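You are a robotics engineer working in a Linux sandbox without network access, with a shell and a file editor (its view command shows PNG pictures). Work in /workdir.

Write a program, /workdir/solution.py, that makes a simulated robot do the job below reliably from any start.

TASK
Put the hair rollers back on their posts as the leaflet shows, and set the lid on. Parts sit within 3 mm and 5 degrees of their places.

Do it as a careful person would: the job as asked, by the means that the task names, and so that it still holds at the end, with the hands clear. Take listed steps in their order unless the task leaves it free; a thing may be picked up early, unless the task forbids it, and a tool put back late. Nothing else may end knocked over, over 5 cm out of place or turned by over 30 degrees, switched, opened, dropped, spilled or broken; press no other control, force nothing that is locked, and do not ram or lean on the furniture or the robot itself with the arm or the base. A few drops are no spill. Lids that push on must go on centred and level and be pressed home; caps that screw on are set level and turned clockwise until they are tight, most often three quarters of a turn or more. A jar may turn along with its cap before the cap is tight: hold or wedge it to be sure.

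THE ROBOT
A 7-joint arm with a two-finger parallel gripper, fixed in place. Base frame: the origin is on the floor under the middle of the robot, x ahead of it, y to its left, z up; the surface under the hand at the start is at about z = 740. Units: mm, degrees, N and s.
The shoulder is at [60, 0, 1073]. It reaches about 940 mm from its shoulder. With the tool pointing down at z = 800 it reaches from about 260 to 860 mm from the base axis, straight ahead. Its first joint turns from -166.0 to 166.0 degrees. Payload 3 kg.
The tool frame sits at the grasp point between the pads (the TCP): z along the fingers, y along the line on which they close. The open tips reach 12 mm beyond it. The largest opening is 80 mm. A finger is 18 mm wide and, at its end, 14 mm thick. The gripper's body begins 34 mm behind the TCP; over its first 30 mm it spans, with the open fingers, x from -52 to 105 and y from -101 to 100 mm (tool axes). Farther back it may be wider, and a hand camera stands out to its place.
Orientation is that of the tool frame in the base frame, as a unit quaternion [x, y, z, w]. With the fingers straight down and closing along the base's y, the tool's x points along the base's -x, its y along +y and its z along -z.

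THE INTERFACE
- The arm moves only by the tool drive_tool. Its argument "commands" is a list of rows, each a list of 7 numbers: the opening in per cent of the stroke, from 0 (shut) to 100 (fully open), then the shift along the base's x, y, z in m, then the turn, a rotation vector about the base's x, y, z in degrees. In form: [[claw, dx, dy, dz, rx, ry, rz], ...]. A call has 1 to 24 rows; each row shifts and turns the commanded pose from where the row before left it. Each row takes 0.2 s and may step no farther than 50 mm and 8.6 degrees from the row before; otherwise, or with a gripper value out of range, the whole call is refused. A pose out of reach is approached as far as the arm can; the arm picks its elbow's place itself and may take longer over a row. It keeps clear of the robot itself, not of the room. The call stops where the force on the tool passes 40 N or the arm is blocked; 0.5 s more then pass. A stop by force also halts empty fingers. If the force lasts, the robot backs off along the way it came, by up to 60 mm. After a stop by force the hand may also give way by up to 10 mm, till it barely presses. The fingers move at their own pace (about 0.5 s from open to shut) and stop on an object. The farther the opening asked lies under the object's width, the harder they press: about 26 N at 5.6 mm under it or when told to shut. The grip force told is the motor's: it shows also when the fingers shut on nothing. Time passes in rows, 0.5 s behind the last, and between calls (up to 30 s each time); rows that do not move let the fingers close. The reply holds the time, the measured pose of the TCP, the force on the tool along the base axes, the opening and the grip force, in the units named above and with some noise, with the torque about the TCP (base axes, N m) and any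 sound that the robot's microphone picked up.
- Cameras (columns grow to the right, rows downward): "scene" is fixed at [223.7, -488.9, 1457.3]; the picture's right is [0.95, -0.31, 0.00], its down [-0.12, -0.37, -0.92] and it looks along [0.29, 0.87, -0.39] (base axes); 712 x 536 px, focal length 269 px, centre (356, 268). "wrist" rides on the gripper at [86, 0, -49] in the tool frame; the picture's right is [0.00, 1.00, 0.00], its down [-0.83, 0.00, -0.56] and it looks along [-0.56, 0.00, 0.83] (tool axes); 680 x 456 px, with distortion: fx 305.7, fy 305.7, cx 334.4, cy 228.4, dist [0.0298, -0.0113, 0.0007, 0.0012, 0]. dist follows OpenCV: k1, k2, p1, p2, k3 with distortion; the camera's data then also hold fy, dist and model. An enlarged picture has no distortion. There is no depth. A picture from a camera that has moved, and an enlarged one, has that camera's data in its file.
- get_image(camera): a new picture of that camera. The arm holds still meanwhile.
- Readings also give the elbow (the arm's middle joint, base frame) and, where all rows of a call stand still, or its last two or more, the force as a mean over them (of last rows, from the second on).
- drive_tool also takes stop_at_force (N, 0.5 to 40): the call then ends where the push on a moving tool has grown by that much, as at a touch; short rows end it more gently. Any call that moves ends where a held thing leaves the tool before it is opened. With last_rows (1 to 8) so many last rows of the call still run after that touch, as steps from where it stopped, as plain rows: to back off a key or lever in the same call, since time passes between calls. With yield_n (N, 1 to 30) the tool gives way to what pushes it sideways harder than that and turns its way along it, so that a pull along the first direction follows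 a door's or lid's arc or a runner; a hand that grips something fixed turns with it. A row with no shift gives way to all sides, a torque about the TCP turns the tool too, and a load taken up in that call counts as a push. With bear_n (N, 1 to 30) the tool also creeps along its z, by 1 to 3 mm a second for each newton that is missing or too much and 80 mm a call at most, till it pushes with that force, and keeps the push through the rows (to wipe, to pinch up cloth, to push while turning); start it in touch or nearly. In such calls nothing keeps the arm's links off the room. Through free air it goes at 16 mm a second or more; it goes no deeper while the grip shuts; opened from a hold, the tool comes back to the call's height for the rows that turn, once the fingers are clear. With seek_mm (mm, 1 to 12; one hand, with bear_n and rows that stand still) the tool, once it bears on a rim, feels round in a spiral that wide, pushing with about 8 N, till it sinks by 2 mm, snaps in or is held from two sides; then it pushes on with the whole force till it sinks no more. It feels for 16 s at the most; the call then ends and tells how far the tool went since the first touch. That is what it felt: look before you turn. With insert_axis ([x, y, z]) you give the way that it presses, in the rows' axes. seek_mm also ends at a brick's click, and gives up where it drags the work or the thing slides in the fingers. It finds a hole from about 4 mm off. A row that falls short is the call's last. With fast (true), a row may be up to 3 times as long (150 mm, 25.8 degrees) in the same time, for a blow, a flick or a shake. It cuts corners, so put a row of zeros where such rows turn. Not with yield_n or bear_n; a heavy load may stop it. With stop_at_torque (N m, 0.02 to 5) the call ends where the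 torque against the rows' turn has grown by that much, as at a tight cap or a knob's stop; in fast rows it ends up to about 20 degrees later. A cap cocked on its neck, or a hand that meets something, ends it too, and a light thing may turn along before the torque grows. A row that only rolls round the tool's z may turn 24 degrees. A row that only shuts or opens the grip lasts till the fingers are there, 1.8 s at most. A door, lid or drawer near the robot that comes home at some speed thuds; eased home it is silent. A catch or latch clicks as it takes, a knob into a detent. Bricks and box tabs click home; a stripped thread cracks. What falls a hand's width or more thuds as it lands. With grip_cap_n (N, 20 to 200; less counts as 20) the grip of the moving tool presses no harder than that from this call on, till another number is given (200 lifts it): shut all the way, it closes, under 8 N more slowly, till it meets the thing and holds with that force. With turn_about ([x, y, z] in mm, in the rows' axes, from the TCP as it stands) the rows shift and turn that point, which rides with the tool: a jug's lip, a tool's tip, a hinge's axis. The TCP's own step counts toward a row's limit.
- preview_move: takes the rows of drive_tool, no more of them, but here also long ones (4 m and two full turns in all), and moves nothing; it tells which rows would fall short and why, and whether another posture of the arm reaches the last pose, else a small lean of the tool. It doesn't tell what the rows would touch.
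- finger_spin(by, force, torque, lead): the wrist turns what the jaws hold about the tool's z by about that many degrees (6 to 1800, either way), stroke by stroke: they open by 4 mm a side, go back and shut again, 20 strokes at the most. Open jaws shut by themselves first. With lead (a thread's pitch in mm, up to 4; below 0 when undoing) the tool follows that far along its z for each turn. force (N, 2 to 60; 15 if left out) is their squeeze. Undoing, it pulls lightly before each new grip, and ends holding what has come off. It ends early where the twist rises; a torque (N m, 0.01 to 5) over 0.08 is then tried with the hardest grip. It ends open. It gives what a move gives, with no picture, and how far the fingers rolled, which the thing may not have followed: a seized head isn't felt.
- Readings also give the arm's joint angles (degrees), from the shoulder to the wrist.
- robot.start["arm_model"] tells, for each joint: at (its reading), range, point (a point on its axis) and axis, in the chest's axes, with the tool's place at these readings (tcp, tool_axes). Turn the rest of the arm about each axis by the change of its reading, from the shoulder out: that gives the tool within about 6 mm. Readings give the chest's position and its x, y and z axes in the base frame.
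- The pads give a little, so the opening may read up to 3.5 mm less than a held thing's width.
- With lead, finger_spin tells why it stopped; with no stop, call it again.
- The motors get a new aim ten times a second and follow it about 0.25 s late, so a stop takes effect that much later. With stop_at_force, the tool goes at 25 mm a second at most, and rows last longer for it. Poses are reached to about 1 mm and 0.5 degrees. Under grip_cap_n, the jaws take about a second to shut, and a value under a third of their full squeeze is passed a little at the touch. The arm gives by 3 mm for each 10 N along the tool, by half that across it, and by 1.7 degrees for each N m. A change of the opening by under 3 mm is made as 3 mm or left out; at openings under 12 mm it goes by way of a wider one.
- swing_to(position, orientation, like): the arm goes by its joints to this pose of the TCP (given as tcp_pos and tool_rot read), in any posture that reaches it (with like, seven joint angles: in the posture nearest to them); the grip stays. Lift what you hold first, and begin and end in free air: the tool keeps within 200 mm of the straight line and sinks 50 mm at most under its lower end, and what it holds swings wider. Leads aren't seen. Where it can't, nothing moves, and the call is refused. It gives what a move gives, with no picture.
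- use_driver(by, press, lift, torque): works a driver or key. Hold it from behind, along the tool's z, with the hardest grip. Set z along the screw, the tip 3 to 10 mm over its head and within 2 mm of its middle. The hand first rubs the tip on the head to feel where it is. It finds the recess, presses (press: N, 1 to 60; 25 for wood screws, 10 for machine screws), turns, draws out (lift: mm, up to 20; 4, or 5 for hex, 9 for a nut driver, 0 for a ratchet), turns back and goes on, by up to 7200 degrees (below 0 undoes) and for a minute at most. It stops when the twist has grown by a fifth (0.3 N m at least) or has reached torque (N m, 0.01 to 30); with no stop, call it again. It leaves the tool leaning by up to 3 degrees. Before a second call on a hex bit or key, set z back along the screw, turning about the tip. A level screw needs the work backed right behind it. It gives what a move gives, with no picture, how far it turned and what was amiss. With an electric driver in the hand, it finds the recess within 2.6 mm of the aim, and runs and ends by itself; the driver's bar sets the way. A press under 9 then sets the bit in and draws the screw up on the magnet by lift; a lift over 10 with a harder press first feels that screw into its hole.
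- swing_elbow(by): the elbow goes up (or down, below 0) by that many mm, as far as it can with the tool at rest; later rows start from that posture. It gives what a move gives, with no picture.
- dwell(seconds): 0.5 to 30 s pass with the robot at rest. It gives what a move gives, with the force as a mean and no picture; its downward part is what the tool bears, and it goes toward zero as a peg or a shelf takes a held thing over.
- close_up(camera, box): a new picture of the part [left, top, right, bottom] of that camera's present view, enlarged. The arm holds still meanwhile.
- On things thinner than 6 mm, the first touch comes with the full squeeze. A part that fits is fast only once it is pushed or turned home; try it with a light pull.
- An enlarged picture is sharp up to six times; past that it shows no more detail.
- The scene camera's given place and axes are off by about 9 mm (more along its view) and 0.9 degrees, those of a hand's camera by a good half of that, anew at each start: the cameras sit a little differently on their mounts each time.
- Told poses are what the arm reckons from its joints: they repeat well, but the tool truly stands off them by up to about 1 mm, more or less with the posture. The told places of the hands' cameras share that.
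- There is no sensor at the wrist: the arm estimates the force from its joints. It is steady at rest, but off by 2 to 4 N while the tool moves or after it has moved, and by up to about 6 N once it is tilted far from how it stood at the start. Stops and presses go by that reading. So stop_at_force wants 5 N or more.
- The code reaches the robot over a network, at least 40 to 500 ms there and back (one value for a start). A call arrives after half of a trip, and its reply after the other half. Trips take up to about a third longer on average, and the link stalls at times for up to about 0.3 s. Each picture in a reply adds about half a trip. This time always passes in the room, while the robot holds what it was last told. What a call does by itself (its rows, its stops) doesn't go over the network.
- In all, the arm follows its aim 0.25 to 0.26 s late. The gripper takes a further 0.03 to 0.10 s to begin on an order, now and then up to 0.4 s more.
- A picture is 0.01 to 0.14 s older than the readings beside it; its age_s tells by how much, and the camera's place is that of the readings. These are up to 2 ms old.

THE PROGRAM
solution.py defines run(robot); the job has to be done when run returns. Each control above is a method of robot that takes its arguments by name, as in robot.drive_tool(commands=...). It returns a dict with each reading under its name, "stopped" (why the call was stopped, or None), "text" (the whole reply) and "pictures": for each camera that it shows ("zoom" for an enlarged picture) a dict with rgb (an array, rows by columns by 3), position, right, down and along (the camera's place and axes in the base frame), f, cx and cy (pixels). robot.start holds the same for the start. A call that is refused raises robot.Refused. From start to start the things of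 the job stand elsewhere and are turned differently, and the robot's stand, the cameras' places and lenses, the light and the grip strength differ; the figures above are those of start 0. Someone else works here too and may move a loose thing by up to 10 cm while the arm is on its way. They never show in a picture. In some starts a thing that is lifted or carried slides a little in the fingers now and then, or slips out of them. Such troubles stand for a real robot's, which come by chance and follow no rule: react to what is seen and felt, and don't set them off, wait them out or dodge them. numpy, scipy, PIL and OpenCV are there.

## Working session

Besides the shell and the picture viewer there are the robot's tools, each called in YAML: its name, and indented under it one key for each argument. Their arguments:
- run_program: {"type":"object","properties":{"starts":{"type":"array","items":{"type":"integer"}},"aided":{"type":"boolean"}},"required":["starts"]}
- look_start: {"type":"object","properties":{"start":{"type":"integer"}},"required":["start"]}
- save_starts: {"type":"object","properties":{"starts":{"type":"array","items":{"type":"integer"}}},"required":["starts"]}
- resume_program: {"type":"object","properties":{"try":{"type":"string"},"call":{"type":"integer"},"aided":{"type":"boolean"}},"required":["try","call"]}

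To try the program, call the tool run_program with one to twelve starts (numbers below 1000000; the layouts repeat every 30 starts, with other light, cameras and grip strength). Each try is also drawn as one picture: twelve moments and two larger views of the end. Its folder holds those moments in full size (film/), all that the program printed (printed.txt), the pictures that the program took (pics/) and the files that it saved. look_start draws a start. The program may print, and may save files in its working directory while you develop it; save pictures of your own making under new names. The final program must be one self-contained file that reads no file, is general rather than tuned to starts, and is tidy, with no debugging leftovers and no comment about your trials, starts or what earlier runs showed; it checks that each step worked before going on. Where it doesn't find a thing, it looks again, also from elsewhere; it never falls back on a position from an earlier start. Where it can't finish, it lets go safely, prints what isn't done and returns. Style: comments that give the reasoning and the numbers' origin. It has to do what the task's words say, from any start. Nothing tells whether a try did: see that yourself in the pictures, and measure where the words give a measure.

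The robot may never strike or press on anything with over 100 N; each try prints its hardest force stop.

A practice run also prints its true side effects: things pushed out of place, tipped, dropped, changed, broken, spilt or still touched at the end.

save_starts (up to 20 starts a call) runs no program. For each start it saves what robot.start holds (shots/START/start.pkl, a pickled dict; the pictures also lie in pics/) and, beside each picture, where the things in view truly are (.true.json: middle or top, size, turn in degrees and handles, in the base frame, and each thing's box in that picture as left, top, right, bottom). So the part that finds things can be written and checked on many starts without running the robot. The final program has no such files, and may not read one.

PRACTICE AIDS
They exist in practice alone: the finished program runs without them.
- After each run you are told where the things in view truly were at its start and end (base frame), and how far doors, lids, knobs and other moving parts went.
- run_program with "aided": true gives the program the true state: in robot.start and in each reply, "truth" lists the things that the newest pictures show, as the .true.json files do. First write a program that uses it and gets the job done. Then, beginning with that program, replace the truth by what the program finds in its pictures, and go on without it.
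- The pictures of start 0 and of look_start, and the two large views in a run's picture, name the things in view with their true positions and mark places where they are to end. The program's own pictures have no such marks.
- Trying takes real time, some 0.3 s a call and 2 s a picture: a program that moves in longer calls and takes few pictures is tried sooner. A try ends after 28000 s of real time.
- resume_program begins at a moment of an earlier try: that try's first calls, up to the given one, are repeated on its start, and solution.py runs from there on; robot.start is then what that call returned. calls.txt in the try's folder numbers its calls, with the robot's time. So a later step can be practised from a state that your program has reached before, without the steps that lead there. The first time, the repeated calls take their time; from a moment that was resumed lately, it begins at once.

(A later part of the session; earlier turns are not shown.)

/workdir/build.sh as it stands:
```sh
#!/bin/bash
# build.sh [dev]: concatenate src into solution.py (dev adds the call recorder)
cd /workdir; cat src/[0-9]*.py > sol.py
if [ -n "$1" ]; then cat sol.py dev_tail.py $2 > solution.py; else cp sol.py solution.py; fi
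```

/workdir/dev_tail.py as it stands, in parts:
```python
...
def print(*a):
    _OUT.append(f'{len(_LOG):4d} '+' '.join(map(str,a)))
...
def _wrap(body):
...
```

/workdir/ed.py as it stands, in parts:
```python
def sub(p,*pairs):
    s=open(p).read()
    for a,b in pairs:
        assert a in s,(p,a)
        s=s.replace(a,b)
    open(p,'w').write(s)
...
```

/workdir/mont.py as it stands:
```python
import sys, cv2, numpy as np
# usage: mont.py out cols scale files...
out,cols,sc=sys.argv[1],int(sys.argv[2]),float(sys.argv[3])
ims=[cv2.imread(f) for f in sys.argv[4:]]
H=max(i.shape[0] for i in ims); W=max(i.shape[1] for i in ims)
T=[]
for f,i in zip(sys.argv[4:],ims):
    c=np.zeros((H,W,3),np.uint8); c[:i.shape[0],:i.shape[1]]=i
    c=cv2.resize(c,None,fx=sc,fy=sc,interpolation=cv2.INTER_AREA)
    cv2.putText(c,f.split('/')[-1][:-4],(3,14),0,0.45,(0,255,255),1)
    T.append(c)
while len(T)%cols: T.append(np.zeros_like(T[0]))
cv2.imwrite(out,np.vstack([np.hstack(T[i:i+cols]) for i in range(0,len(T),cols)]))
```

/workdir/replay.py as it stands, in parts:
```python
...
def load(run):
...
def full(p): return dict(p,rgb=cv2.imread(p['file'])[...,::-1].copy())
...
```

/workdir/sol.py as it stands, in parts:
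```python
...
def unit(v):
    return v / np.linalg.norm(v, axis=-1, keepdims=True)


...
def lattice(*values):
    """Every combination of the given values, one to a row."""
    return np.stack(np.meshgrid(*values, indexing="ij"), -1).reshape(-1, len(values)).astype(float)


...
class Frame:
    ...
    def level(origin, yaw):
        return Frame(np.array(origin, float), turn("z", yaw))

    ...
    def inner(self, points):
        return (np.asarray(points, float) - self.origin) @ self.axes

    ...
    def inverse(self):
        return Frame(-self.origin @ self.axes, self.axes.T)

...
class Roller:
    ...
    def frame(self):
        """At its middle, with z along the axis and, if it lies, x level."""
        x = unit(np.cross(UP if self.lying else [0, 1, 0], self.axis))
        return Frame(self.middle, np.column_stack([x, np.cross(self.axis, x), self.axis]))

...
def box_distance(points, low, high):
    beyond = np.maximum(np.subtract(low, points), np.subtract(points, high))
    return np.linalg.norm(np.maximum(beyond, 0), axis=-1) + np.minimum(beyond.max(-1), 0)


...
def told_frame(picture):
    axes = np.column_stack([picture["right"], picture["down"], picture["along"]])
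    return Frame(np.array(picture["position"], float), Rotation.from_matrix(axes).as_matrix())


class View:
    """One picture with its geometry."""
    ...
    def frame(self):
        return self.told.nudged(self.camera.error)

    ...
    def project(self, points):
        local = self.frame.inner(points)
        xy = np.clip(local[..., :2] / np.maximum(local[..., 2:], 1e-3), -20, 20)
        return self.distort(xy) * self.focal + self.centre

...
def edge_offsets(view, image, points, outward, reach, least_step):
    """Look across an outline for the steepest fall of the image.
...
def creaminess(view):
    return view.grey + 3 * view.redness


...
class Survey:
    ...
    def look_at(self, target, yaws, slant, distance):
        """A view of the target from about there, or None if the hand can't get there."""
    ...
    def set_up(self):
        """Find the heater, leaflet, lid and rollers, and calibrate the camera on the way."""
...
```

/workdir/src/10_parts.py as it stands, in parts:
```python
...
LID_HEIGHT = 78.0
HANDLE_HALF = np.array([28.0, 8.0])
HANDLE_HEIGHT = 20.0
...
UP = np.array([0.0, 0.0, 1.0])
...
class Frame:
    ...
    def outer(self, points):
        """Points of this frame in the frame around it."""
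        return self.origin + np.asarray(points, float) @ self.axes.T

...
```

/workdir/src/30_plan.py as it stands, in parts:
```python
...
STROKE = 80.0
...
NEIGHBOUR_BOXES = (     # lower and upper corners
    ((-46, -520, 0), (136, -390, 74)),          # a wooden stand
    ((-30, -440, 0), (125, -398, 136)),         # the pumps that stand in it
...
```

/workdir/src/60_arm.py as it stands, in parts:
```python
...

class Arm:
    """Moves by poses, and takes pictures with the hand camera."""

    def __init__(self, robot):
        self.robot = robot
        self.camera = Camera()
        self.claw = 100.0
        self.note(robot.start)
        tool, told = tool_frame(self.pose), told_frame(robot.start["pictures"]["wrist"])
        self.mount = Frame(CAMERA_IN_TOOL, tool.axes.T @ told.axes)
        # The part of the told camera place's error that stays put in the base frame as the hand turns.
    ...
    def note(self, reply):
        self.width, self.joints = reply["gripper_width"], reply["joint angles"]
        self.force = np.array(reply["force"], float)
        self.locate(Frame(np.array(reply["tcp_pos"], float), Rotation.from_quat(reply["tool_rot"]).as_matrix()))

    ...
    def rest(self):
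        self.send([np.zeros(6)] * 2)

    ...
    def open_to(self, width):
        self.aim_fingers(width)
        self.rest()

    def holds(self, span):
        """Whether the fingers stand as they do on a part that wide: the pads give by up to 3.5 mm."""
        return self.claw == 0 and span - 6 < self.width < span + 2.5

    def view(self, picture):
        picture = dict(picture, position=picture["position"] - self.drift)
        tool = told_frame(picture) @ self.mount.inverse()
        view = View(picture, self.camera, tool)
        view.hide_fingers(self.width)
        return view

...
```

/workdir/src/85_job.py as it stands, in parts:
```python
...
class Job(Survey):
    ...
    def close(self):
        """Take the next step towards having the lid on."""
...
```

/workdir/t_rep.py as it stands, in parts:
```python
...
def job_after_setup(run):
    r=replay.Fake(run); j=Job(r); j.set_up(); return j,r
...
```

```bash
cd /workdir; cat src/85_job.py; cat ed.py replay.py t_rep.py calls.py t_plan.py
```

```text
# ---------------------------------------------------------------------------------
# The job
# ---------------------------------------------------------------------------------

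HOVER = 65.0        # over a grasp, for the last look at it
TOUCH = 8.0         # N: well over the force reading's error of 2 to 4 N
ONTO_POST = POST_HEIGHT - DECK_HEIGHT       # how far a roller slides down its post
MOST_STEPS, MOST_SETBACKS = 70, 4


class Job(Survey):
    def __init__(self, robot):
        super().__init__(robot)
        self.span = 0.0         # the width of what the fingers hold
        self.closed = False     # whether the lid has been seen in its place

    # ----- gripping and letting go

    def close_in(self, grasp):
        """From over a grasp, go down gently, shut the fingers and check their width."""
        arm = self.arm
        arm.aim_fingers(grasp.span + 2 * TAKE_GAP)
        arm.move([shifted(grasp.pose, back * way_out(grasp.pose)) for back in (HOVER, 45)])
        if arm.feel(grasp.pose, TOUCH) > 3:
            raise Setback("the fingers met something on their way down")
        arm.open_to(0)
        self.span = grasp.span
        if not arm.holds(self.span):
            raise Setback(f"the fingers closed to {arm.width} mm, on a part that is {self.span:.0f} mm wide")

    def let_go(self, gap):
        """Open no wider than there is room for, and draw the fingers out upwards."""
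        arm = self.arm
        arm.open_to(self.span + 2 * gap)
        self.held = self.held_lid = None
        arm.move([shifted(arm.pose, HOVER * way_out(arm.pose))], 12.0)
        arm.aim_fingers(STROKE)

    # ----- rollers

    def take(self, roller, choose):
        """Grip and lift a roller by the grasp that choose gives. False if it is no longer there to be had."""
        bench, arm = self.bench, self.arm
        grasp = choose(roller)
        for _ in range(3):
            self.travel(shifted(grasp.pose, HOVER * way_out(grasp.pose)))
            self.update(arm.look())
            roller = same_roller(roller, bench.loose)
            grasp = roller and choose(roller)
            if not grasp:
                print("  changed")
                return False
            if np.abs(shifted(grasp.pose, HOVER * way_out(grasp.pose)) - arm.pose).max() < 10:
                break
        else:
            self.travel(shifted(grasp.pose, HOVER * way_out(grasp.pose)))
        print(" take", roller.size.name, roller.middle.round(), roller.axis.round(1), roller.top_known, grasp.pose.round(), round(grasp.cost))
        self.close_in(grasp)
        bench.loose.remove(roller)
        self.held = centred(roller.moved(tool_frame(arm.pose).inverse()))
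        arm.move([shifted(arm.pose, 30 * way_out(arm.pose))], 10.0)
        return True

    def check_load(self):
        """Look at the roller in the fingers, which may have slid. Returns the view, with the roller masked."""
        view = self.arm.look()
        held, found = fit_held(self.held, view)
        print("  load", self.arm.width, "foot", (held.foot - self.held.foot).round(1), "top", (held.top - self.held.top).round(1), round(found, 2))
        if not self.arm.holds(self.span):
            raise Setback("the roller has slipped out of the fingers")
        # The fit is good to about 1 mm at the end far from the camera and 2 mm at the near one.
        slid = np.linalg.norm(held.foot - self.held.foot) > 1.7 or np.linalg.norm(held.top - self.held.top) > 3
        if found > 0.4 and slid:
            self.held = held
        view.hide(self.held.moved(view.tool).rims(3))
        mark = 0 if self.held.top_known else end_mark(view.unmasked(), self.held.moved(view.tool))
        if mark:
            self.held = Roller(self.held.size, self.held.middle, mark * self.held.axis)
        return view

    def put_down(self):
        """Set the held roller on a free patch of the table: dot up if the grasp allows it, else lying."""
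        bench, arm = self.bench, self.arm
        self.travel(shifted(arm.pose, UP * (bench.table + CARRY_HEIGHT - arm.pose[2])))
        self.check_load()
        near = arm.pose[:3]
        for _ in range(3):
            held = self.held
            spot = spot_for(bench, held, self.span, near)
            if spot is None:
                raise Setback("there is no room to put a roller down")
            self.travel(shifted(spot.pose, 25 * UP))
            self.check_load()
            if self.held is held:
                break
        short = arm.feel(shifted(spot.pose, -3 * UP), TOUCH)
        roller = self.held.moved(tool_frame(arm.pose))
        print("  down", spot.pose.round(), round(short, 1), roller.middle.round(1), roller.axis.round(2))
        if short > 10:
            raise Setback("the roller met something on its way down to the table")
        self.let_go(TAKE_GAP)
        bench.loose.append(roller)
        self.update(arm.look())

    def relocate(self, roller):
        bench = self.bench
        if not roller.top_known:
            self.identify(roller)
        if not moving_grasp(bench, roller):
            roller = in_the_way(bench, roller)
            if roller is None:
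                raise Setback("the hand can't get at a roller")
        if self.take(roller, lambda roller: moving_grasp(bench, roller)):
            self.put_down()

    def post_pose(self, number, heater, yaws):
        poses = holding_poses(self.held, seats(heater)[number].middle, yaws)
        pose, _ = self.bench.best_pose(poses, self.span + 2 * LEAVE_GAP, least_gap=1)
        if pose is None:
            raise Setback("the hand has no room at the post")
        return pose

    def mount(self, number):
        """Slide the held roller down its post, let go and check that it is home."""
        bench, arm = self.bench, self.arm
        pose = self.post_pose(number, bench.heater, ALL_ROUND)
        for attempt in range(3):
            self.travel(shifted(pose, (ONTO_POST + 27) * UP))
            view = self.check_load()
            # The arm's small errors differ from pose to pose; a fit from here takes them out.
            heater, found = fit_heater(bench.heater, [view], (4, 3, 2))
            print("  heater", bench.heater.inner(heater.origin).round(1), round(found, 2))
            pose = self.post_pose(number, heater if found > 0.5 else bench.heater, pose[3] + np.array([0, -7, 7]))
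            arm.move([shifted(pose, (ONTO_POST + back) * UP) for back in (27, 8)])
            short = arm.feel(shifted(pose, -2 * UP), TOUCH + 2)
            print("  mount", number, pose.round(), round(short, 1))
            if short > 5 and attempt:
                arm.seek(4)
                short = arm.feel(np.r_[arm.pose[:2], pose[2] - 2, arm.pose[3:]], TOUCH + 6)
                print("  sought", (arm.pose - pose).round(1))
            if short < 5:
                break
        else:
            raise Setback("the roller does not go down on its post")
        self.let_go(LEAVE_GAP)
        if not is_seated(arm.look(), seats(bench.heater)[number]):
            raise Setback("the roller is not seen on its post")
        bench.filled.add(number)

    def fill(self, number):
        """Take the next step towards filling that seat."""
        bench = self.bench
        seat = seats(bench.heater)[number]
        rollers = [roller for roller in bench.loose if roller.size is seat.size]
        if not rollers:
            raise Setback(f"no {seat.size.name} roller is to be seen")
        ready = [(mounting_grasp(bench, roller, seat), roller) for roller in rollers if roller.upright]
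        _, roller = min((option for option in ready if option[0]), key=lambda option: option[0].cost, default=(0, None))
        first = endangered(bench, number)
        if roller is None or first not in (None, roller):
            self.relocate(first or rollers[0])
        elif self.take(roller, lambda roller: mounting_grasp(bench, roller, seat)):
            self.mount(number)

    # ----- the lid

    def drag_lid(self):
        """Slide a lid whose handle is out of reach nearer, with the shut finger tips pressed on its top."""
        bench, arm = self.bench, self.arm
        plan = lid_drag(bench)
        if plan is None:
            raise Setback("the lid is out of reach")
        pose, shift = plan
        print(" drag", pose.round(), shift.round())
        arm.aim_fingers(0)
        self.travel(shifted(pose, 25 * UP))
        short = arm.feel(shifted(pose, -8 * UP), TOUCH)
        print("  touch", short, arm.force)
        arm.drive([shifted(arm.pose, shift)], stride=8.0, bear_n=10)
        print("  dragged", (arm.pose - pose).round(1), arm.force)
        arm.move([shifted(arm.pose, 40 * UP)])
        arm.aim_fingers(STROKE)
        bench.lid = Frame(bench.lid.origin + shift, bench.lid.axes)

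    def take_lid(self, grasp):
        bench, arm = self.bench, self.arm
        self.travel(shifted(grasp.pose, HOVER * UP))
        lid, found = fit_lid(bench.lid, [arm.look()], (10, 10, 0.01, 0.001, 0.001, 10), (5, 3, 2))
        print(" lid", bench.lid.inner(lid.origin).round(1), round(found, 2), grasp.pose.round())
        grasp = lid_grasp(bench, lid)
        if found < 0.5 or not grasp:
            raise Setback("the lid is not where it was")
        bench.lid = lid
        self.close_in(grasp)
        self.held_lid = tool_frame(arm.pose).inverse() @ lid
        print("  held", self.held_lid.origin.round(1), self.held_lid.axes.round(3).tolist(), arm.width)
        bench.lid = None
        arm.look()
        arm.move([shifted(arm.pose, 30 * UP)], 8.0)

    def set_lid(self):
        bench, arm = self.bench, self.arm
        pose = lid_pose(bench, self.held_lid, lid_seat(bench.heater))
        self.travel(shifted(pose, UP * (bench.table + LID_CARRY_HEIGHT - pose[2])))
        arm.look()
        arm.move([shifted(pose, 20 * UP)], 10.0)
        arm.look()
        short = arm.feel(shifted(pose, -4 * UP), TOUCH + 4)
        print("  set", pose.round(1), short, arm.force)
        arm.look()
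        self.let_go(TAKE_GAP)
        arm.look()
        bench.lid = lid_seat(bench.heater)
        self.closed = True

    def close(self):
        """Take the next step towards having the lid on."""
        self.find_lid()
        if self.bench.lid is None:
            raise Setback("the lid is not to be seen")
        grasp = lid_grasp(self.bench, self.bench.lid)
        if grasp is None:
            self.drag_lid()
        else:
            self.take_lid(grasp)
            self.set_lid()

    # ----- the whole

    def recover(self):
        """After a setback: empty the hand, and find out afresh where everything is."""
        arm = self.arm
        arm.rest()
        if self.held and arm.holds(self.span):
            self.put_down()
        elif arm.claw < 100:
            self.span = arm.width
            self.let_go(LEAVE_GAP)
        self.look_again()

    def work(self):
        self.set_up()
        setbacks, unsure = 0, False
        for _ in range(MOST_STEPS):
            try:
                if unsure:
                    self.recover()
                    unsure = False
                empty = sorted(set(range(13)) - self.bench.filled)
                if empty:
                    self.fill(empty[0])
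                else:
                    self.close()
            except (Setback, self.robot.Refused) as setback:
                print("Setback:", setback)
                setbacks, unsure = setbacks + 1, True
            if self.closed or setbacks >= MOST_SETBACKS:
                return


def run(robot):
    np.set_printoptions(suppress=True)
    job = Job(robot)
    job.work()
def sub(p,*pairs):
    s=open(p).read()
    for a,b in pairs:
        assert a in s,(p,a)
        s=s.replace(a,b)
    open(p,'w').write(s)
def cut(p,a,b,new):
    """replace from the start of a up to the start of b"""
    s=open(p).read(); i=s.index(a); j=s.index(b,i) if b else len(s)
    open(p,'w').write(s[:i]+new+s[j:])
import pickle, cv2, numpy as np, glob
class End(Exception): pass
def load(run):
    st,log=pickle.load(open(f'runs/{run}/log.pkl','rb'))
    files=sorted(glob.glob(f'runs/{run}/pics/*.png'),key=lambda f:(int(f.split('/')[-1].split('_')[0]),f))
    for c,p in st['pictures'].items():
        p['file']=f'runs/{run}/pics/000_{c}.png'; p['rgb']=cv2.imread(p['file'])[...,::-1].copy()
    files=[f for f in files if '/000_' not in f]
    for nm,k,o in log:
        for c,p in o['pictures'].items(): p['file']=files.pop(0)
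    return st,log
def full(p): return dict(p,rgb=cv2.imread(p['file'])[...,::-1].copy())
class Fake:
    Refused=type('Refused',(Exception,),{})
    def __init__(s,run,stop=None): s.run=run; s.start,s.log=load(run); s.n=0; s.stop=stop or len(s.log)
    def __getattr__(s,name):
        def call(**kw):
            if s.n>=s.stop: raise End('log over')
            nm,k,o=s.log[s.n]; s.n+=1
            if nm!=name: raise End(f'call {s.n}: {nm} logged, {name} asked')
            o=dict(o); o['pictures']={c:full(p) for c,p in o['pictures'].items()}
            return o
        return call
def views(run,arm,only=None):
    """all wrist pictures of a run as {call number: View}"""
    st,log=load(run); out={}
    for n,(nm,k,o) in enumerate(log,1):
        if 'gripper_width' in o: arm.width=o['gripper_width']
        for c,p in o['pictures'].items():
            if only is None or n in only: out[n]=arm.view(full(p)); out[n].file=p['file']
    return out
import sys,replay,numpy as np
np.set_printoptions(suppress=True,linewidth=170)
import sol
from sol import *
def job_after_setup(run):
    r=replay.Fake(run); j=Job(r); j.set_up(); return j,r
def show(b): print([(r.size.name[0],r.middle[:2].round().tolist(),r.axis.round(1).tolist() if not r.upright else 'up',r.top_known) for r in b.loose])
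def draw(view,pts,col=(0,255,0),im=None,k=2):
    if im is None: im=cv2.resize(np.clip(view.rgb,0,255).astype(np.uint8)[...,::-1],None,fx=k,fy=k,interpolation=cv2.INTER_CUBIC)
    for p in (view.project(pts)+0.5)*k-0.5: cv2.circle(im,tuple(np.round(p*8).astype(int)),8,col,-1,cv2.LINE_AA,3)
    return im
import sys,replay,numpy as np
np.set_printoptions(suppress=True,linewidth=170)
st,log=replay.load(sys.argv[1])
for n in range(int(sys.argv[2]),int(sys.argv[3])+1):
    nm,k,o=log[n-1]
    if nm=='drive_tool':
        C=np.array(k['commands']); print(n,len(C),'claw',C[0,0].round(),'sum',(C[:,1:4].sum(0)*1000).round(1),{a:b for a,b in k.items() if a!='commands'},'t',o['time'],o['tcp_pos'],'F',o['force'],'w',o['gripper_width'],o['grasp_force'],(o['stopped'] or '')[:150])
    else: print(n,nm,[p['file'].split('/')[-1] for p in o['pictures'].values()])
from sol import *
from truths import *
import time,sys
def bench_of(s):
    x,y,a=HEAT[s]; b=Bench(Frame.level([x,y,740],a))
    for t in things(s):
        if 'hair' in t['name']:
            sz=[z for z in SIZES if t['name'].startswith(z.name)][0]
            c=np.array(t['centre'],float)
            if t['tilt']: c[2]=740+sz.radius
            b.loose.append(Roller(sz,c,turn('z',t['yaw']-90)[:,0] if t['tilt'] else UP))
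        if 'lid' in t['name']: b.lid=Frame.level([*t['centre'][:2],740],t['yaw'])
    return b
if __name__=='__main__':
  for s in (map(int,sys.argv[1:]) if sys.argv[1:] else range(30)):
    b=bench_of(s); out=[]; t0=time.time()
    for n,seat in enumerate(seats(b.heater)):
        c=[r for r in b.loose if r.size is seat.size]
        g=[(mounting_grasp(b,r,seat),r) for r in c if r.upright]; g=[x for x in g if x[0]]
        if g:
            G,r=min(g,key=lambda x:x[0].cost)
            if G.cost>14 or abs(G.pose[4])>20: out.append(f'{n}:p{G.pose[4]:.0f}c{G.cost:.0f}')
        else:
            r=c[0]
            if r.upright: out.append(f'{n}:NOSTAND {b.heater.inner(r.middle).round()}')
            else:
                G=standing_up_grasp(b,r); C=carrying_grasp(b,r)
                out.append(f'{n}:L '+(f'su{G.cost:.0f} ' if G else '')+(f'[{C.pose[4]:.0f},{C.pose[5]:.0f},{"end" if C.span>60 else "x"},c{C.cost:.0f}]' if C else f'NONE {b.heater.inner(r.middle).round()}'))
        b.loose.remove(r); b.filled.add(n)
    G=lid_grasp(b,b.lid)
    if G: out.append(f'lid p{G.pose[4]:.0f} c{G.cost:.0f}')
    else:
        D=lid_drag(b); out.append(f'drag {D and (D[0][3:].round(),D[1].round())} {b.heater.inner(b.lid.origin).round()}')
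    print(s,' '.join(out),f'{time.time()-t0:.0f}s',flush=True)
```

```bash
cd /workdir; cat t_handle.py; cat dev_probe.py; cat truths.py; ls runs; grep -n "lid\|Setback" runs/013_start7/out.txt | tail; tail -5 runs/013_start7/printed.txt | cut -c1-600
```

```text
from t_rep import *
ims=[]
for run,ns in (('013_start13',(308,310,331,333)),):
    j,r=job_after_setup(run); b=j.bench
    V=replay.views(run,j.arm,set(ns)|{18})
    print({n:v.tool.origin.round() for n,v in V.items()})
    for n,v in V.items():
        lid=Frame.level([632,567,740.6],4); c=v.project(lid.outer([0,0,90])).astype(int)
        k=5; im=draw(v,lid.outer(lattice((-28,28),(-10,-8,8,10),(78,98))),k=k)
        ims.append(im[max(0,(c[1]-75)*k):,max(0,(c[0]-40)*k):][:750,:400])
H=min(i.shape[0] for i in ims); cv2.imwrite('v/a.png',np.hstack([i[:H] for i in ims]))
def _probe(robot):
    arm=Arm.__new__(Arm); arm.robot=robot; arm.note(robot.start); arm.claw=46
    rng=np.random.default_rng(1); p0=arm.pose.copy()
    modes={'steps':((31,27.5,24.5,21.5,0),200),'cap':((0,0,0,0),30),'near':((30,26.5,26.5,0,0),200),'capnear':((30,26.5,26.5,0,0),30)}
    for name,(ws,cap) in modes.items():
        n=[]; W=[]
        for k in range(36):
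            r=robot.drive_tool(commands=[[w*1.25,0,0,-0.00002,0,0,0] for w in ws],stop_at_force=6,grip_cap_n=cap)
            W.append(r['grasp_force'])
            if r['stopped']: n.append(r['stopped'][11:17]+('L'+r['stopped'][58:62] if 'limit' in r['stopped'] else ''))
            arm.open_to(37)
            arm.drive([p0+[*rng.uniform(-1.5,1.5,2),0,rng.uniform(-5,5),rng.uniform(-4,4),rng.uniform(-1.5,1.5)]])
        _bi.print(name,len(n),n[:8],np.median(W))
_MAX_CALLS=2000
run=_wrap(_probe)
import json
def things(s):
    out={}
    for c in ('scene','wrist'):
        for t in json.load(open(f'shots/{s}/pics/000_{c}.true.json'))['things']:
            out[(t['name'],tuple(t['centre']))]=t
    return list(out.values())
if __name__=='__main__':
  for s in range(30):
    T=things(s)
    print('--',s, {n:sum(t['name'].startswith(n) for t in T) for n in ('large','medium','small')})
    for t in T:
        if 'hair' not in t['name'] or t['tilt']>0: print('   ',t['name'],t['centre'],t['size'],t['yaw'],t['tilt'],t['foot_top_z'])
HY={0:330,1:380,2:380,3:430,4:330,5:380,6:380,8:430,9:430,10:430,11:380,12:430,13:330,14:430,15:480,16:330,18:330,19:430,20:330,21:430,22:330,24:330,25:330,26:430,27:380,28:430,29:330}
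HEAT={k:(635,y,0) for k,y in HY.items()}; HEAT.update({7:(428,541,45),23:(357,612,45),17:(70,635,90)})
002_start1
004_start1
005_start1
006_start1
007_start0
008_start0
008_start17
009_start2
010_start2
011_start2
012_start2
013_start13
013_start3
013_start4
013_start7
014_start13
015_start13
016_start13
80: 273  lid [ 0.2 -1.4  0. ] 0.81 [250. 700. 834.  52.   0.   0.]
81: 276 Setback: the fingers closed to 19.9 mm, on a part that is 16 mm wide
83: 296  lid [ 0.2 -0.6  0. ] 0.77 [252. 698. 834.  51.   0.   0.]
84: 299 Setback: the fingers closed to 19.9 mm, on a part that is 16 mm wide
86: 319  lid [-0.1 -1.3  0. ] 0.77 [253. 698. 834.  52.   0.   0.]
87: 322 Setback: the fingers closed to 19.9 mm, on a part that is 16 mm wide
89: 342  lid [ 0.1 -0.9  0. ] 0.75 [254. 697. 834.  51.   0.   0.]
90: 345 Setback: the fingers closed to 19.9 mm, on a part that is 16 mm wide
594 s;  276 Setback: the fingers closed to 19.9 mm, on a part that is 16 mm w |  299 Setback: the fingers closed to 19.9 mm, on a part that is 16 mm w |  322 Setback: the fingers closed to 19.9 mm, on a part that is 16 mm w |  345 Setback: the fingers closed to 19.9 mm, on a part that is 16 mm w
```

View /workdir/start0/pics/000_wrist.png

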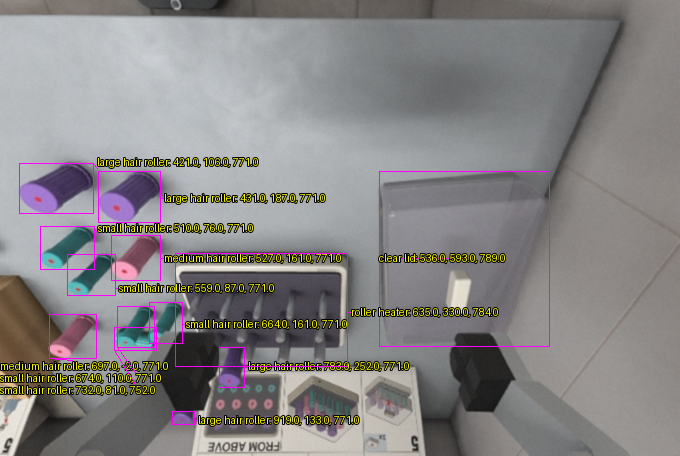

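```bash
cd /workdir; cat > /tmp/e1.py <<'EOF'
from ed import *
sub('src/10_parts.py',('HANDLE_HALF = np.array([28.0, 8.0])','HANDLE_HALF = np.array([30.0, 10.0])'))
sub('src/30_plan.py',('((-46, -520, 0), (136, -390, 74)), ','((-46, -520, 0), (136, -390, 99)), '))
sub('src/60_arm.py',('''    def holds(self, span):''','''    def shut(self, span):
        """Pause just short of the part, then close under a force cap: jaws that snap shut can jam it."""
        rows = [[100 * width / STROKE] + [0] * 6 for width in (span + 5, span + 1.5, span + 1.5, 0, 0)]
        reply = self.robot.drive_tool(commands=rows, grip_cap_n=SQUEEZE)
        self.note(reply)
        self.claw = 0.0
        if reply["stopped"]:
            self.rest()

    def holds(self, span):'''),
('''

class Arm:''','''
SQUEEZE = 30.0      # N: a cap slows the jaws, and this one is just over their full squeeze of about 26


class Arm:'''))
sub('src/85_job.py',('''        arm.open_to(0)
        self.span = grasp.span''','''        arm.shut(grasp.span)
        self.span = grasp.span'''))
EOF
python3 /tmp/e1.py
cat > dev_probe.py <<'EOF'
def _probe(robot):
    np.set_printoptions(suppress=True)
    job=Job(robot); job.set_up(); b=job.bench; arm=job.arm
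    print('lid',b.lid.origin,b.lid.yaw)
    def zoom(view,p,half):
        c=view.project(p); c=np.clip(c,[half*1.5,half],[680-half*1.5,456-half])
        robot.close_up(camera='wrist',box=[int(c[0]-half*1.5),int(c[1]-half),int(c[0]+half*1.5),int(c[1]+half)])
    top=b.lid.outer(UP*88)
    for yaw,slant in ((0,10),(0,45),(-70,50),(70,45),(130,30)):
        v=job.look_at(top,b.lid.yaw+yaw,slant,170)
        if v: zoom(v,top,70)
    job.close()
    for yaw,slant in ((0,55),(-60,50),(60,50)):
        v=job.look_at(b.heater.outer(UP*60),b.site.yaw+yaw,slant,300)
run=_wrap(_probe)
EOF
./build.sh dev dev_probe.py; python3 -c "import sol"
```

```text
(no output)
```

run_program:
  starts: [13,2]

```text
start 13: the program ran to its end; ended at 116 s after 59 calls; force stops 0; side effects: none; picture: runs/017_start13/film.png
truly, at the start (base frame, mm): large hair roller middle [513.0, 152.0, 771.0], turned 104.0 degrees; large hair roller middle [432.0, 13.0, 771.0], turned 63.0 degrees; large hair roller middle [648.0, 154.0, 771.0], turned 100.0 degrees; large hair roller middle [855.0, 89.0, 771.0], turned 118.0 degrees; medium hair roller middle [573.0, 85.0, 771.0], turned 107.0 degrees; medium hair roller middle [650.0, -13.0, 771.0], turned 92.0 degrees; medium hair roller middle [785.0, 135.0, 771.0], turned 99.0 degrees; medium hair roller middle [790.0, -12.0, 755.0], turned 111.0 degrees; small hair roller middle [495.0, 54.0, 771.0], turned 163.0 degrees; small hair roller middle [502.0, 220.0, 771.0], turned 88.0 degrees; small hair roller middle [521.0, 5.0, 771.0], turned 76.0 degrees; small hair roller middle [777.0, 78.0, 771.0], turned 120.0 degrees; small hair roller middle [649.0, 52.0, 752.0], turned 19.0 degrees; clear lid middle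 [632.0, 567.0, 789.0], turned 4.0 degrees
truly, at the end (base frame, mm): large hair roller middle [513.0, 152.0, 771.0], turned 104.0 degrees; large hair roller middle [432.0, 13.0, 771.0], turned 63.0 degrees; large hair roller middle [648.0, 154.0, 771.0], turned 100.0 degrees; large hair roller middle [855.0, 89.0, 771.0], turned 118.0 degrees; medium hair roller middle [785.0, 135.0, 771.0], turned 99.0 degrees; medium hair roller middle [790.0, -12.0, 755.0], turned 111.0 degrees; small hair roller middle [495.0, 54.0, 771.0], turned 163.0 degrees; small hair roller middle [502.0, 220.0, 771.0], turned 88.0 degrees; small hair roller middle [521.0, 5.0, 771.0], turned 76.0 degrees; small hair roller middle [777.0, 78.0, 771.0], turned 120.0 degrees; small hair roller middle [649.0, 52.0, 752.0], turned 19.0 degrees; clear lid middle [636.0, 331.0, 823.0], turned 90.0 degrees; roller heater middle [635.0, 330.0, 784.0], turned -90.0 degrees; leaflet middle [895.0, 394.0, 873.0], turned -91.0 degrees
79 s;

start 2: the program ran to its end; ended at 67 s after 25 calls; force stops 0; side effects: none; picture: runs/017_start2/film.png
truly, at the start (base frame, mm): large hair roller middle [539.0, 210.0, 771.0], turned 102.0 degrees; large hair roller middle [468.0, 25.0, 771.0], turned 125.0 degrees; large hair roller middle [650.0, 178.0, 771.0], turned 92.0 degrees; large hair roller middle [801.0, 142.0, 771.0], turned 91.0 degrees; medium hair roller middle [589.0, 117.0, 771.0], turned 79.0 degrees; medium hair roller middle [696.0, 71.0, 771.0], turned 99.0 degrees; medium hair roller middle [795.0, 281.0, 771.0], turned 107.0 degrees; medium hair roller middle [832.0, 58.0, 755.0], turned 117.0 degrees; small hair roller middle [487.0, 133.0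, 771.0], turned 55.0 degrees; small hair roller middle [481.0, 234.0, 771.0], turned 108.0 degrees; small hair roller middle [560.0, 58.0, 771.0], turned 10.0 degrees; small hair roller middle [638.0, 111.0, 771.0], turned 83.0 degrees; small hair roller middle [724.0, 171.0, 752.0], turned -19.0 degrees; clear lid middle [519.0, 613.0, 789.0], turned -1.0 degrees; roller heater middle [635.0, 380.0, 784.0], turned -90.0 degrees
truly, at the end (base frame, mm): large hair roller middle [539.0, 210.0, 771.0], turned 102.0 degrees; large hair roller middle [468.0, 25.0, 771.0], turned 125.0 degrees; large hair roller middle [650.0, 178.0, 771.0], turned 92.0 degrees; large hair roller middle [801.0, 142.0, 771.0], turned 91.0 degrees; medium hair roller middle [589.0, 117.0, 771.0], turned 79.0 degrees; medium hair roller middle [696.0, 71.0, 771.0], turned 99.0 degrees; medium hair roller middle [795.0, 281.0, 771.0], turned 107.0 degrees; medium hair roller middle [832.0, 58.0, 755.0], turned 117.0 degrees; small hair roller middle [487.0, 133.0, 771.0], turned 55.0 degrees; small hair roller middle [481.0, 234.0, 771.0], turned 108.0 degrees; small hair roller middle [560.0, 58.0, 771.0], turned 10.0 degrees; small hair roller middle [638.0, 111.0, 771.0], turned 83.0 degrees; small hair roller middle [724.0, 171.0, 752.0], turned -19.0 degrees; clear lid middle [519.0, 613.0, 789.0], turned -1.0 degrees; white pump middle [618.0, -30.0, 812.0], turned 90.0 degrees; white pump middle [680.0, -30.0, 812.0], turned 90.0 degrees
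Traceback (most recent call last):
  File "solution.py", line 1825, in run
    try: body(rec)
         ~~~~^^^^^
  File "solution.py", line 1836, in _probe
    print('lid',b.lid.origin,b.lid.yaw)
                ^^^^^^^^^^^^
AttributeError: 'NoneType' object has no attribute 'origin'

52 s;
```

```bash
cd /workdir; cat runs/017_start13/out.txt; cat runs/017_start2/out.txt; python3 calls.py 017_start13 18 59; python3 calls.py 017_start2 16 25
```

```text
  16 posts [np.float32(9.9), np.float32(4.1)] [634.2 330.2 741.1] [-3.31  2.75 -1.59  0.11  0.47 -0.04] 0.06902839087422166
  19 lid [631.34705311 566.67897947 741.07594773] 1.9035729874667526
  39  lid [-0.5 -0.  -0. ] 0.58 [631. 567. 835.   2. -14.   0.]
  42   held [13.1 -0.4 93.9] [[-0.991, -0.002, -0.136], [-0.002, 1.0, 0.002], [0.136, 0.002, -0.991]] 19.9
  49   set [634.  330.4 870.4  90.1  -7.8   0.1] 6.792946275657498 [ 0.9 -1.  -3. ]
  16 posts [np.float32(8.9), np.float32(3.7)] [635.3 379.7 740.8] [-0.39 -3.55  1.88 -0.12  0.42  0.22] 0.08139060473172688
Traceback (most recent call last):
  File "solution.py", line 1825, in run
    try: body(rec)
         ~~~~^^^^^
  File "solution.py", line 1836, in _probe
    print('lid',b.lid.origin,b.lid.yaw)
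                ^^^^^^^^^^^^
AttributeError: 'NoneType' object has no attribute 'origin'

18 8 claw 100.0 sum [-34.2  78.2   6.1] {} t 54.0 [564.0, 571.4, 1005.5] F [0.2, -1.0, -0.1] w 80.0 0.1 
19 get_image ['024_wrist.png']
20 4 claw 100.0 sum [ 75.6  -4.2 -62.6] {} t 55.9 [640.2, 567.0, 942.5] F [-0.2, -1.4, -0.8] w 80.0 0.1 
21 get_image ['026_wrist.png']
22 close_up ['027_zoom.png']
23 3 claw 100.0 sum [-31.5  -1.4  -9.9] {} t 57.7 [608.3, 566.0, 933.3] F [-0.4, -0.4, -0.4] w 80.0 0.1 
24 get_image ['030_wrist.png']
25 close_up ['031_zoom.png']
26 10 claw 100.0 sum [ -8.2  21.  -28. ] {} t 60.9 [600.7, 586.4, 904.3] F [0.4, -0.3, -1.7] w 80.0 0.0 
27 get_image ['033_wrist.png']
28 close_up ['034_zoom.png']
29 24 claw 100.0 sum [ 23.5 -41.6  28. ] {} t 67.0 [625.1, 544.4, 933.5] F [-0.7, -1.2, -2.3] w 80.0 0.0 
30 get_image ['037_wrist.png']
31 close_up ['038_zoom.png']
32 11 claw 100.0 sum [11.7 11.5  9.4] {} t 70.4 [636.7, 556.1, 942.2] F [-0.6, -0.4, -0.6] w 80.0 0.1 
33 get_image ['040_wrist.png']
34 close_up ['041_zoom.png']
35 24 claw 100.0 sum [-54.2  10.3  62. ] {} t 76.4 [581.7, 566.3, 1003.6] F [1.3, 0.2, -1.3] w 80.0 0.1 
36 1 claw 100.0 sum [0. 0. 0.] {} t 77.3 [581.7, 566.3, 1003.8] F [1.2, 0.1, -1.1] w 80.0 0.1 
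37 get_image ['045_wrist.png']
38 5 claw 100.0 sum [  49.4    0.5 -103.8] {} t 79.4 [631.6, 566.6, 900.5] F [-0.2, -1.0, -1.6] w 80.0 0.0 
39 get_image ['047_wrist.png']
40 4 claw 40.0 sum [ -0.2   0.  -20.5] {} t 81.2 [631.0, 566.8, 879.2] F [-0.5, -1.2, -0.5] w 32.2 0.0 
41 9 claw 40.0 sum [ -0.2  -0.1 -44.1] {'stop_at_force': 8.0} t 83.6 [630.7, 566.1, 835.8] F [0.3, -1.3, -0.5] w 32.2 0.0 
42 5 claw 31.0 sum [0. 0. 0.] {'grip_cap_n': 30.0} t 85.7 [631.0, 566.9, 835.9] F [-0.5, -1.4, -0.8] w 19.9 20.8 
43 get_image ['052_wrist.png']
44 5 claw 0.0 sum [ 0.  0. 30.] {} t 87.7 [631.4, 566.6, 865.7] F [0.5, -1.1, -2.9] w 19.9 20.0 
45 23 claw 0.0 sum [   2.6 -236.2   90.4] {} t 93.1 [632.2, 331.2, 956.0] F [1.0, -0.7, -3.0] w 19.8 20.3 
46 get_image ['056_wrist.png']
47 8 claw 0.0 sum [  1.6  -0.5 -65.5] {} t 95.7 [634.1, 330.5, 889.7] F [0.5, -0.4, -3.7] w 19.8 20.1 
48 get_image ['058_wrist.png']
49 5 claw 0.0 sum [  0.1   0.  -23.4] {'stop_at_force': 12.0} t 98.0 [635.3, 330.3, 873.2] F [0.9, -1.0, -3.0] w 19.9 20.1 stopped in row 5: the force on the tool changed by as much as was asked; the commanded pose now lies on the row's line, as far along as the tool got
50 get_image ['060_wrist.png']
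51 2 claw 40.0 sum [0. 0. 0.] {} t 99.5 [634.1, 330.7, 873.4] F [0.9, -0.7, -2.0] w 31.9 0.1 
52 7 claw 40.0 sum [ 0.1 -0.  65. ] {} t 101.6 [633.3, 330.4, 937.8] F [0.6, -1.3, -1.4] w 31.9 0.1 
53 get_image ['064_wrist.png']
54 20 claw 100.0 sum [-147.5   -0.6   18.6] {} t 106.6 [485.9, 330.2, 956.9] F [0.8, -1.8, -1.4] w 79.6 0.0 
55 get_image ['067_wrist.png']
56 11 claw 100.0 sum [51.6 96.4  3.9] {} t 109.7 [537.9, 426.2, 960.1] F [-0.8, -1.5, -1.0] w 79.6 0.1 
57 get_image ['069_wrist.png']
58 23 claw 100.0 sum [  29.9 -210.2   16.7] {} t 115.3 [569.1, 214.8, 978.4] F [-0.2, -1.2, -1.6] w 79.6 0.0 
59 get_image ['072_wrist.png']
16 get_image ['019_wrist.png']
17 24 claw 100.0 sum [-110.5  270.4   45.3] {} t 56.3 [610.2, 540.9, 1022.5] F [3.2, 0.5, -0.4] w 80.1 0.1 
18 8 claw 100.0 sum [-32.2  78.9  13.2] {} t 58.8 [578.2, 619.6, 1036.7] F [2.1, 3.4, 0.3] w 80.1 0.0 
19 get_image ['023_wrist.png']
20 6 claw 100.0 sum [-161.8  -40.2  -33. ] {} t 61.0 [416.2, 579.7, 1003.6] F [1.1, 0.9, 0.0] w 80.1 0.1 
21 get_image ['025_wrist.png']
22 8 claw 100.0 sum [ -29.7 -249.9    0.3] {} t 63.6 [386.5, 329.5, 1002.8] F [1.1, 0.7, -0.3] w 80.1 0.1 
23 get_image ['028_wrist.png']
24 10 claw 100.0 sum [ 259.6 -200.4    0.9] {} t 66.7 [646.1, 129.0, 1004.7] F [0.6, 0.6, 0.7] w 80.1 0.1 
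25 get_image ['030_wrist.png']
```

```bash
cd /workdir; R=runs/017_start13/pics; python3 mont.py v/a.png 3 0.8 $R/027_zoom.png $R/031_zoom.png $R/034_zoom.png $R/038_zoom.png $R/041_zoom.png $R/047_wrist.png $R/052_wrist.png $R/056_wrist.png $R/058_wrist.png $R/064_wrist.png $R/067_wrist.png $R/069_wrist.png; R=runs/017_start2/pics; python3 mont.py v/b.png 2 1 $R/023_wrist.png $R/025_wrist.png
```

```text
(no output)
```

View /workdir/v/a.png

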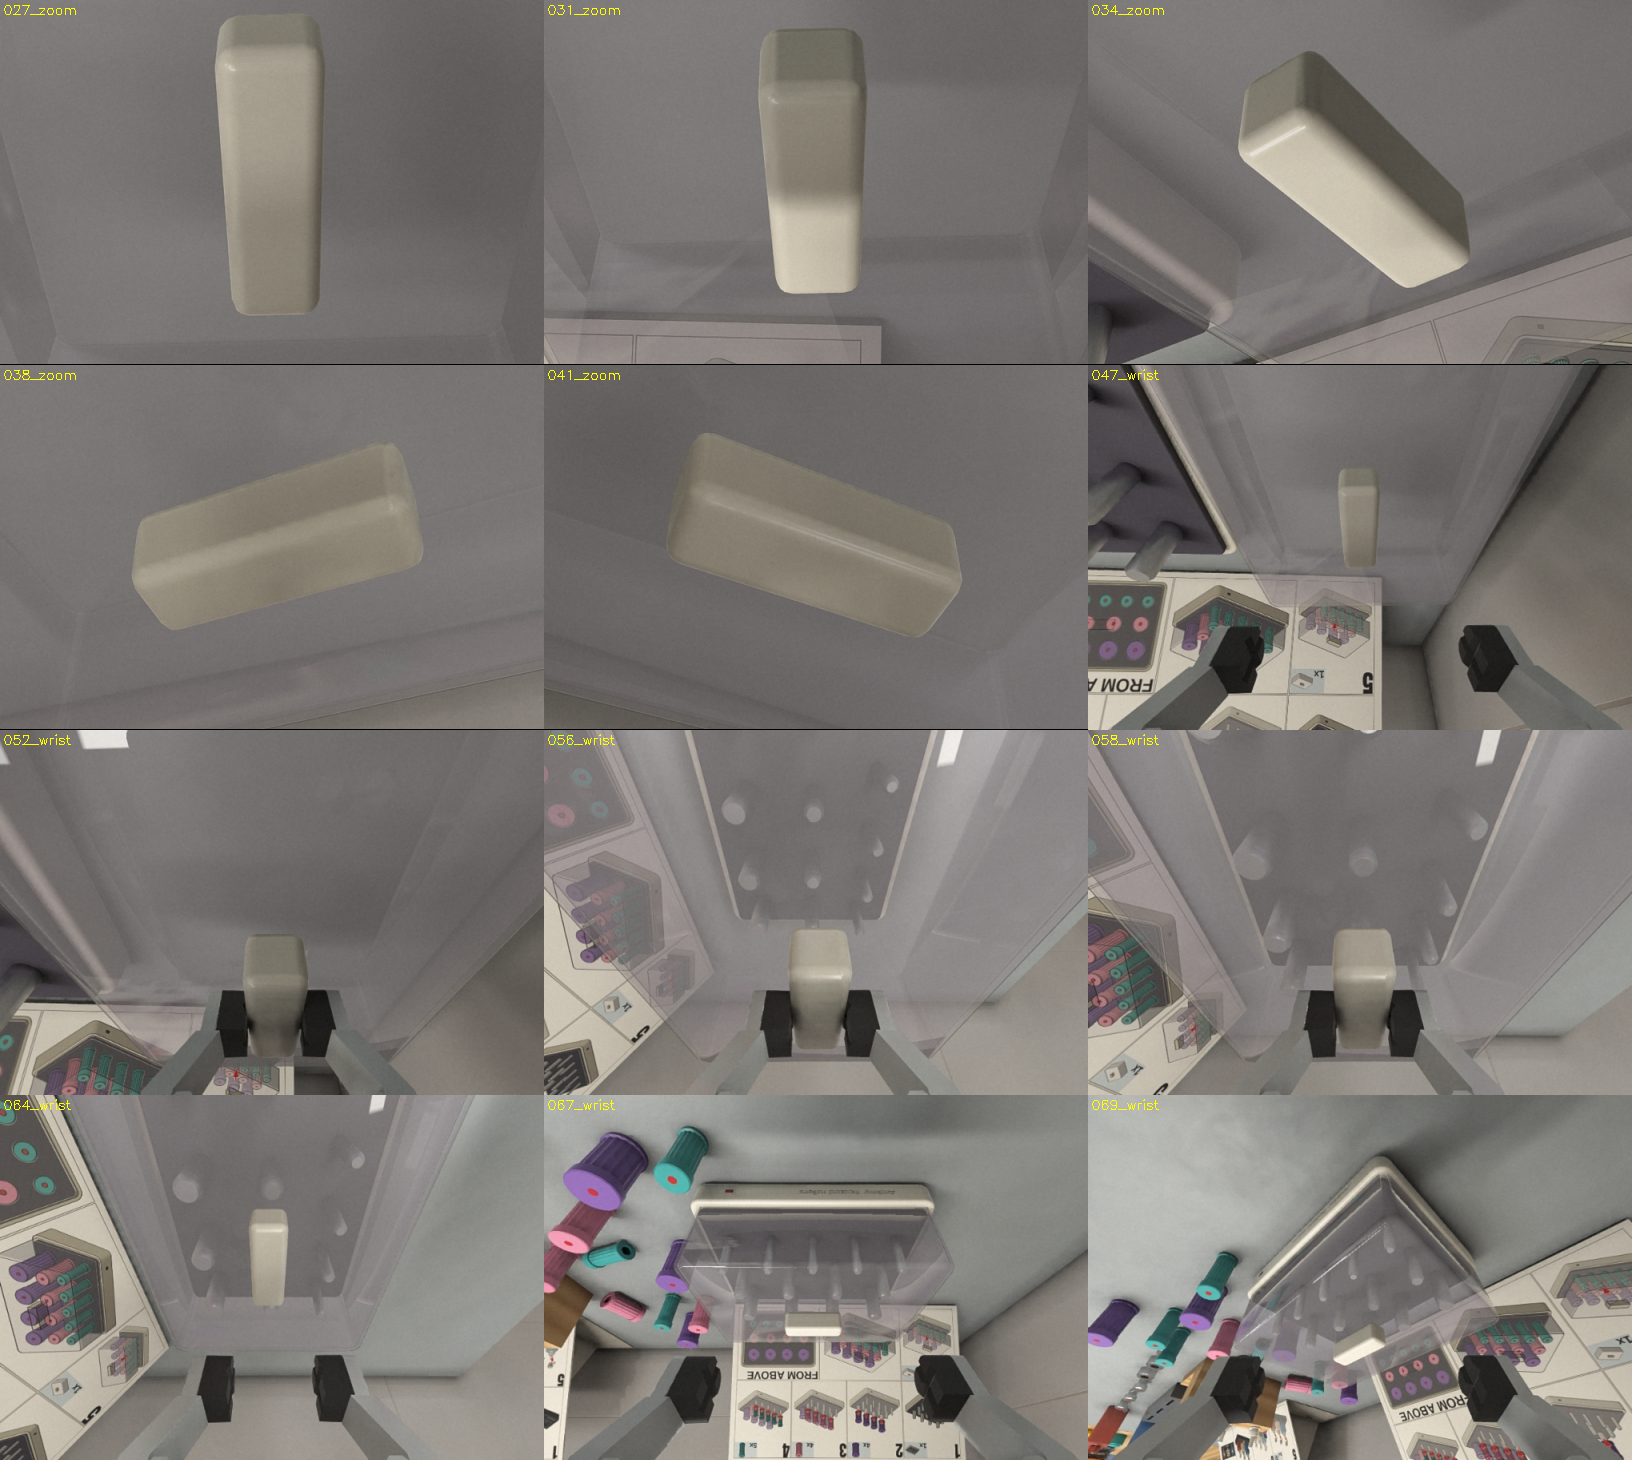

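View /workdir/v/b.png

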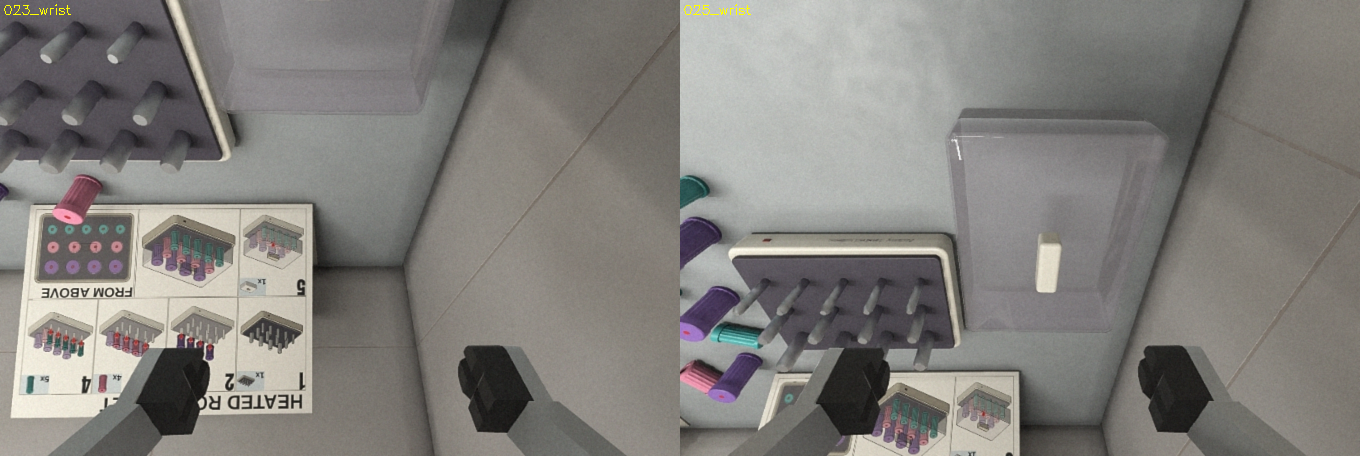

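```bash
cd /workdir; cat > t_handle.py <<'EOF'
from t_rep import *
def rounded(half,r,count=12):
    def outline(eye):
        core=half-r; P=[];T=[];S=[]
        for along,a,b in ((0,1,2),(1,2,0),(2,0,1)):
            for sa,sb in lattice((-1,1),(-1,1)):
                side=np.eye(3)[a]*sa+np.eye(3)[b]*sb
                pts=core*(side+np.linspace(-.85,.85,count)[:,None]*np.eye(3)[along])
                out=unit(np.cross(pts[0]-eye,np.eye(3)[along])); out*=np.sign(out@side)
                if out[a]*sa>=0 and out[b]*sb>=0:
                    P.append(pts+r*out);T.append(np.tile(np.eye(3)[along],(count,1)));S.append(np.tile(out,(count,1)))
        return np.vstack(P),np.vstack(T),np.vstack(S)
    return outline
if __name__=='__main__':
    run='017_start13'
    j,r=job_after_setup(run); b=j.bench
    st,log=replay.load(run)
    V=[j.arm.view(replay.full(log[n-1][2]['pictures']['wrist'])) for n in (21,24,27,30,33)]
    Z=[]
    for n,v in zip((22,25,28,31,34),V):
        p=replay.full(log[n-1][2]['pictures']['zoom']); p['position']=p['position']-j.arm.drift
        Z.append(View(p,j.arm.camera)); print(n,(v.told.inverse()@Z[-1].told).origin.round(2),Rotation.from_matrix((v.told.inverse()@Z[-1].told).axes).as_rotvec(degrees=True).round(2))
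    for views in (Z,V):
        x=np.array([631.3,566.7,829,2,30,10,10,3.])
        for reach in (3,2,1.5,1,1):
            def model(x): return Frame.level(x[:3],x[3]),rounded(x[4:7],x[7])
            f,o=model(x); obs=[]
            for v in views:
                eye=f.inner(v.frame.origin); P,T,S=o(eye)
                off,ok=edge_offsets(v,creaminess(v),f.outer(P),S@f.axes.T,reach,4)
                obs.append((f.outer(P+off[:,None]*S),ok))
            def res(x):
                f,_=model(x); out=[]
                for v,(Q,ok) in zip(views,obs):
                    eye=f.inner(v.frame.origin); L=eye+np.linspace(.8,1.2,400)[:,None,None]*(f.inner(Q[ok])-eye)
                    out.append(box_distance(L,-(x[4:7]-x[7]),x[4:7]-x[7]).min(0)-x[7])
                return np.concatenate(out)
            s=least_squares(res,x,loss='cauchy',f_scale=.2,diff_step=None); x=s.x
        print(x.round(2),'z',x[2]-x[6]-b.table,x[2]+x[6]-b.table,np.median(np.abs(s.fun)),len(s.fun))
    j,r=job_after_setup('017_start2'); v=replay.views('017_start2',j.arm,{21})[21]
    print(v.rgb[260,368],v.hue[260,368],v.saturation[260,368],v.rgb[260,340],v.hue[260,340],v.saturation[260,340],j.arm.camera.gains)
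EOF
python3 t_handle.py
```

```text
posts [np.float32(9.9), np.float32(4.1)] [634.2 330.2 741.1] [-3.31  2.75 -1.59  0.11  0.47 -0.04] 0.06902839087422166
22 [ 0.1   0.   -0.14] [-0.01 -0.   -0.  ]
25 [-0.1  -0.02  0.14] [ 0.02 -0.01 -0.  ]
28 [ 0.    0.07 -0.07] [-0.    0.01 -0.01]
31 [ 0.1  -0.1   0.03] [ 0.01 -0.02  0.02]
34 [ 0.09  0.11 -0.02] [-0.   -0.02  0.01]
[631.45 566.62 826.9    3.82  30.27  10.14  10.79   4.3 ] z 75.02741024299974 96.61327792924669 0.12282361709835632 334
[631.43 565.92 827.24   3.51  30.35   9.59  10.92   4.81] z 75.24288660331524 97.0835112632916 0.15857196278118701 320
posts [np.float32(8.9), np.float32(3.7)] [635.3 379.7 740.8] [-0.39 -3.55  1.88 -0.12  0.42  0.22] 0.08139060473172688
[225.46948 216.55032 205.31737] 33.444496 0.08937846 [137.67606 132.50111 137.55252] 301.4323 0.037587814 [0.9976526 0.9888143 1.0114156]
```

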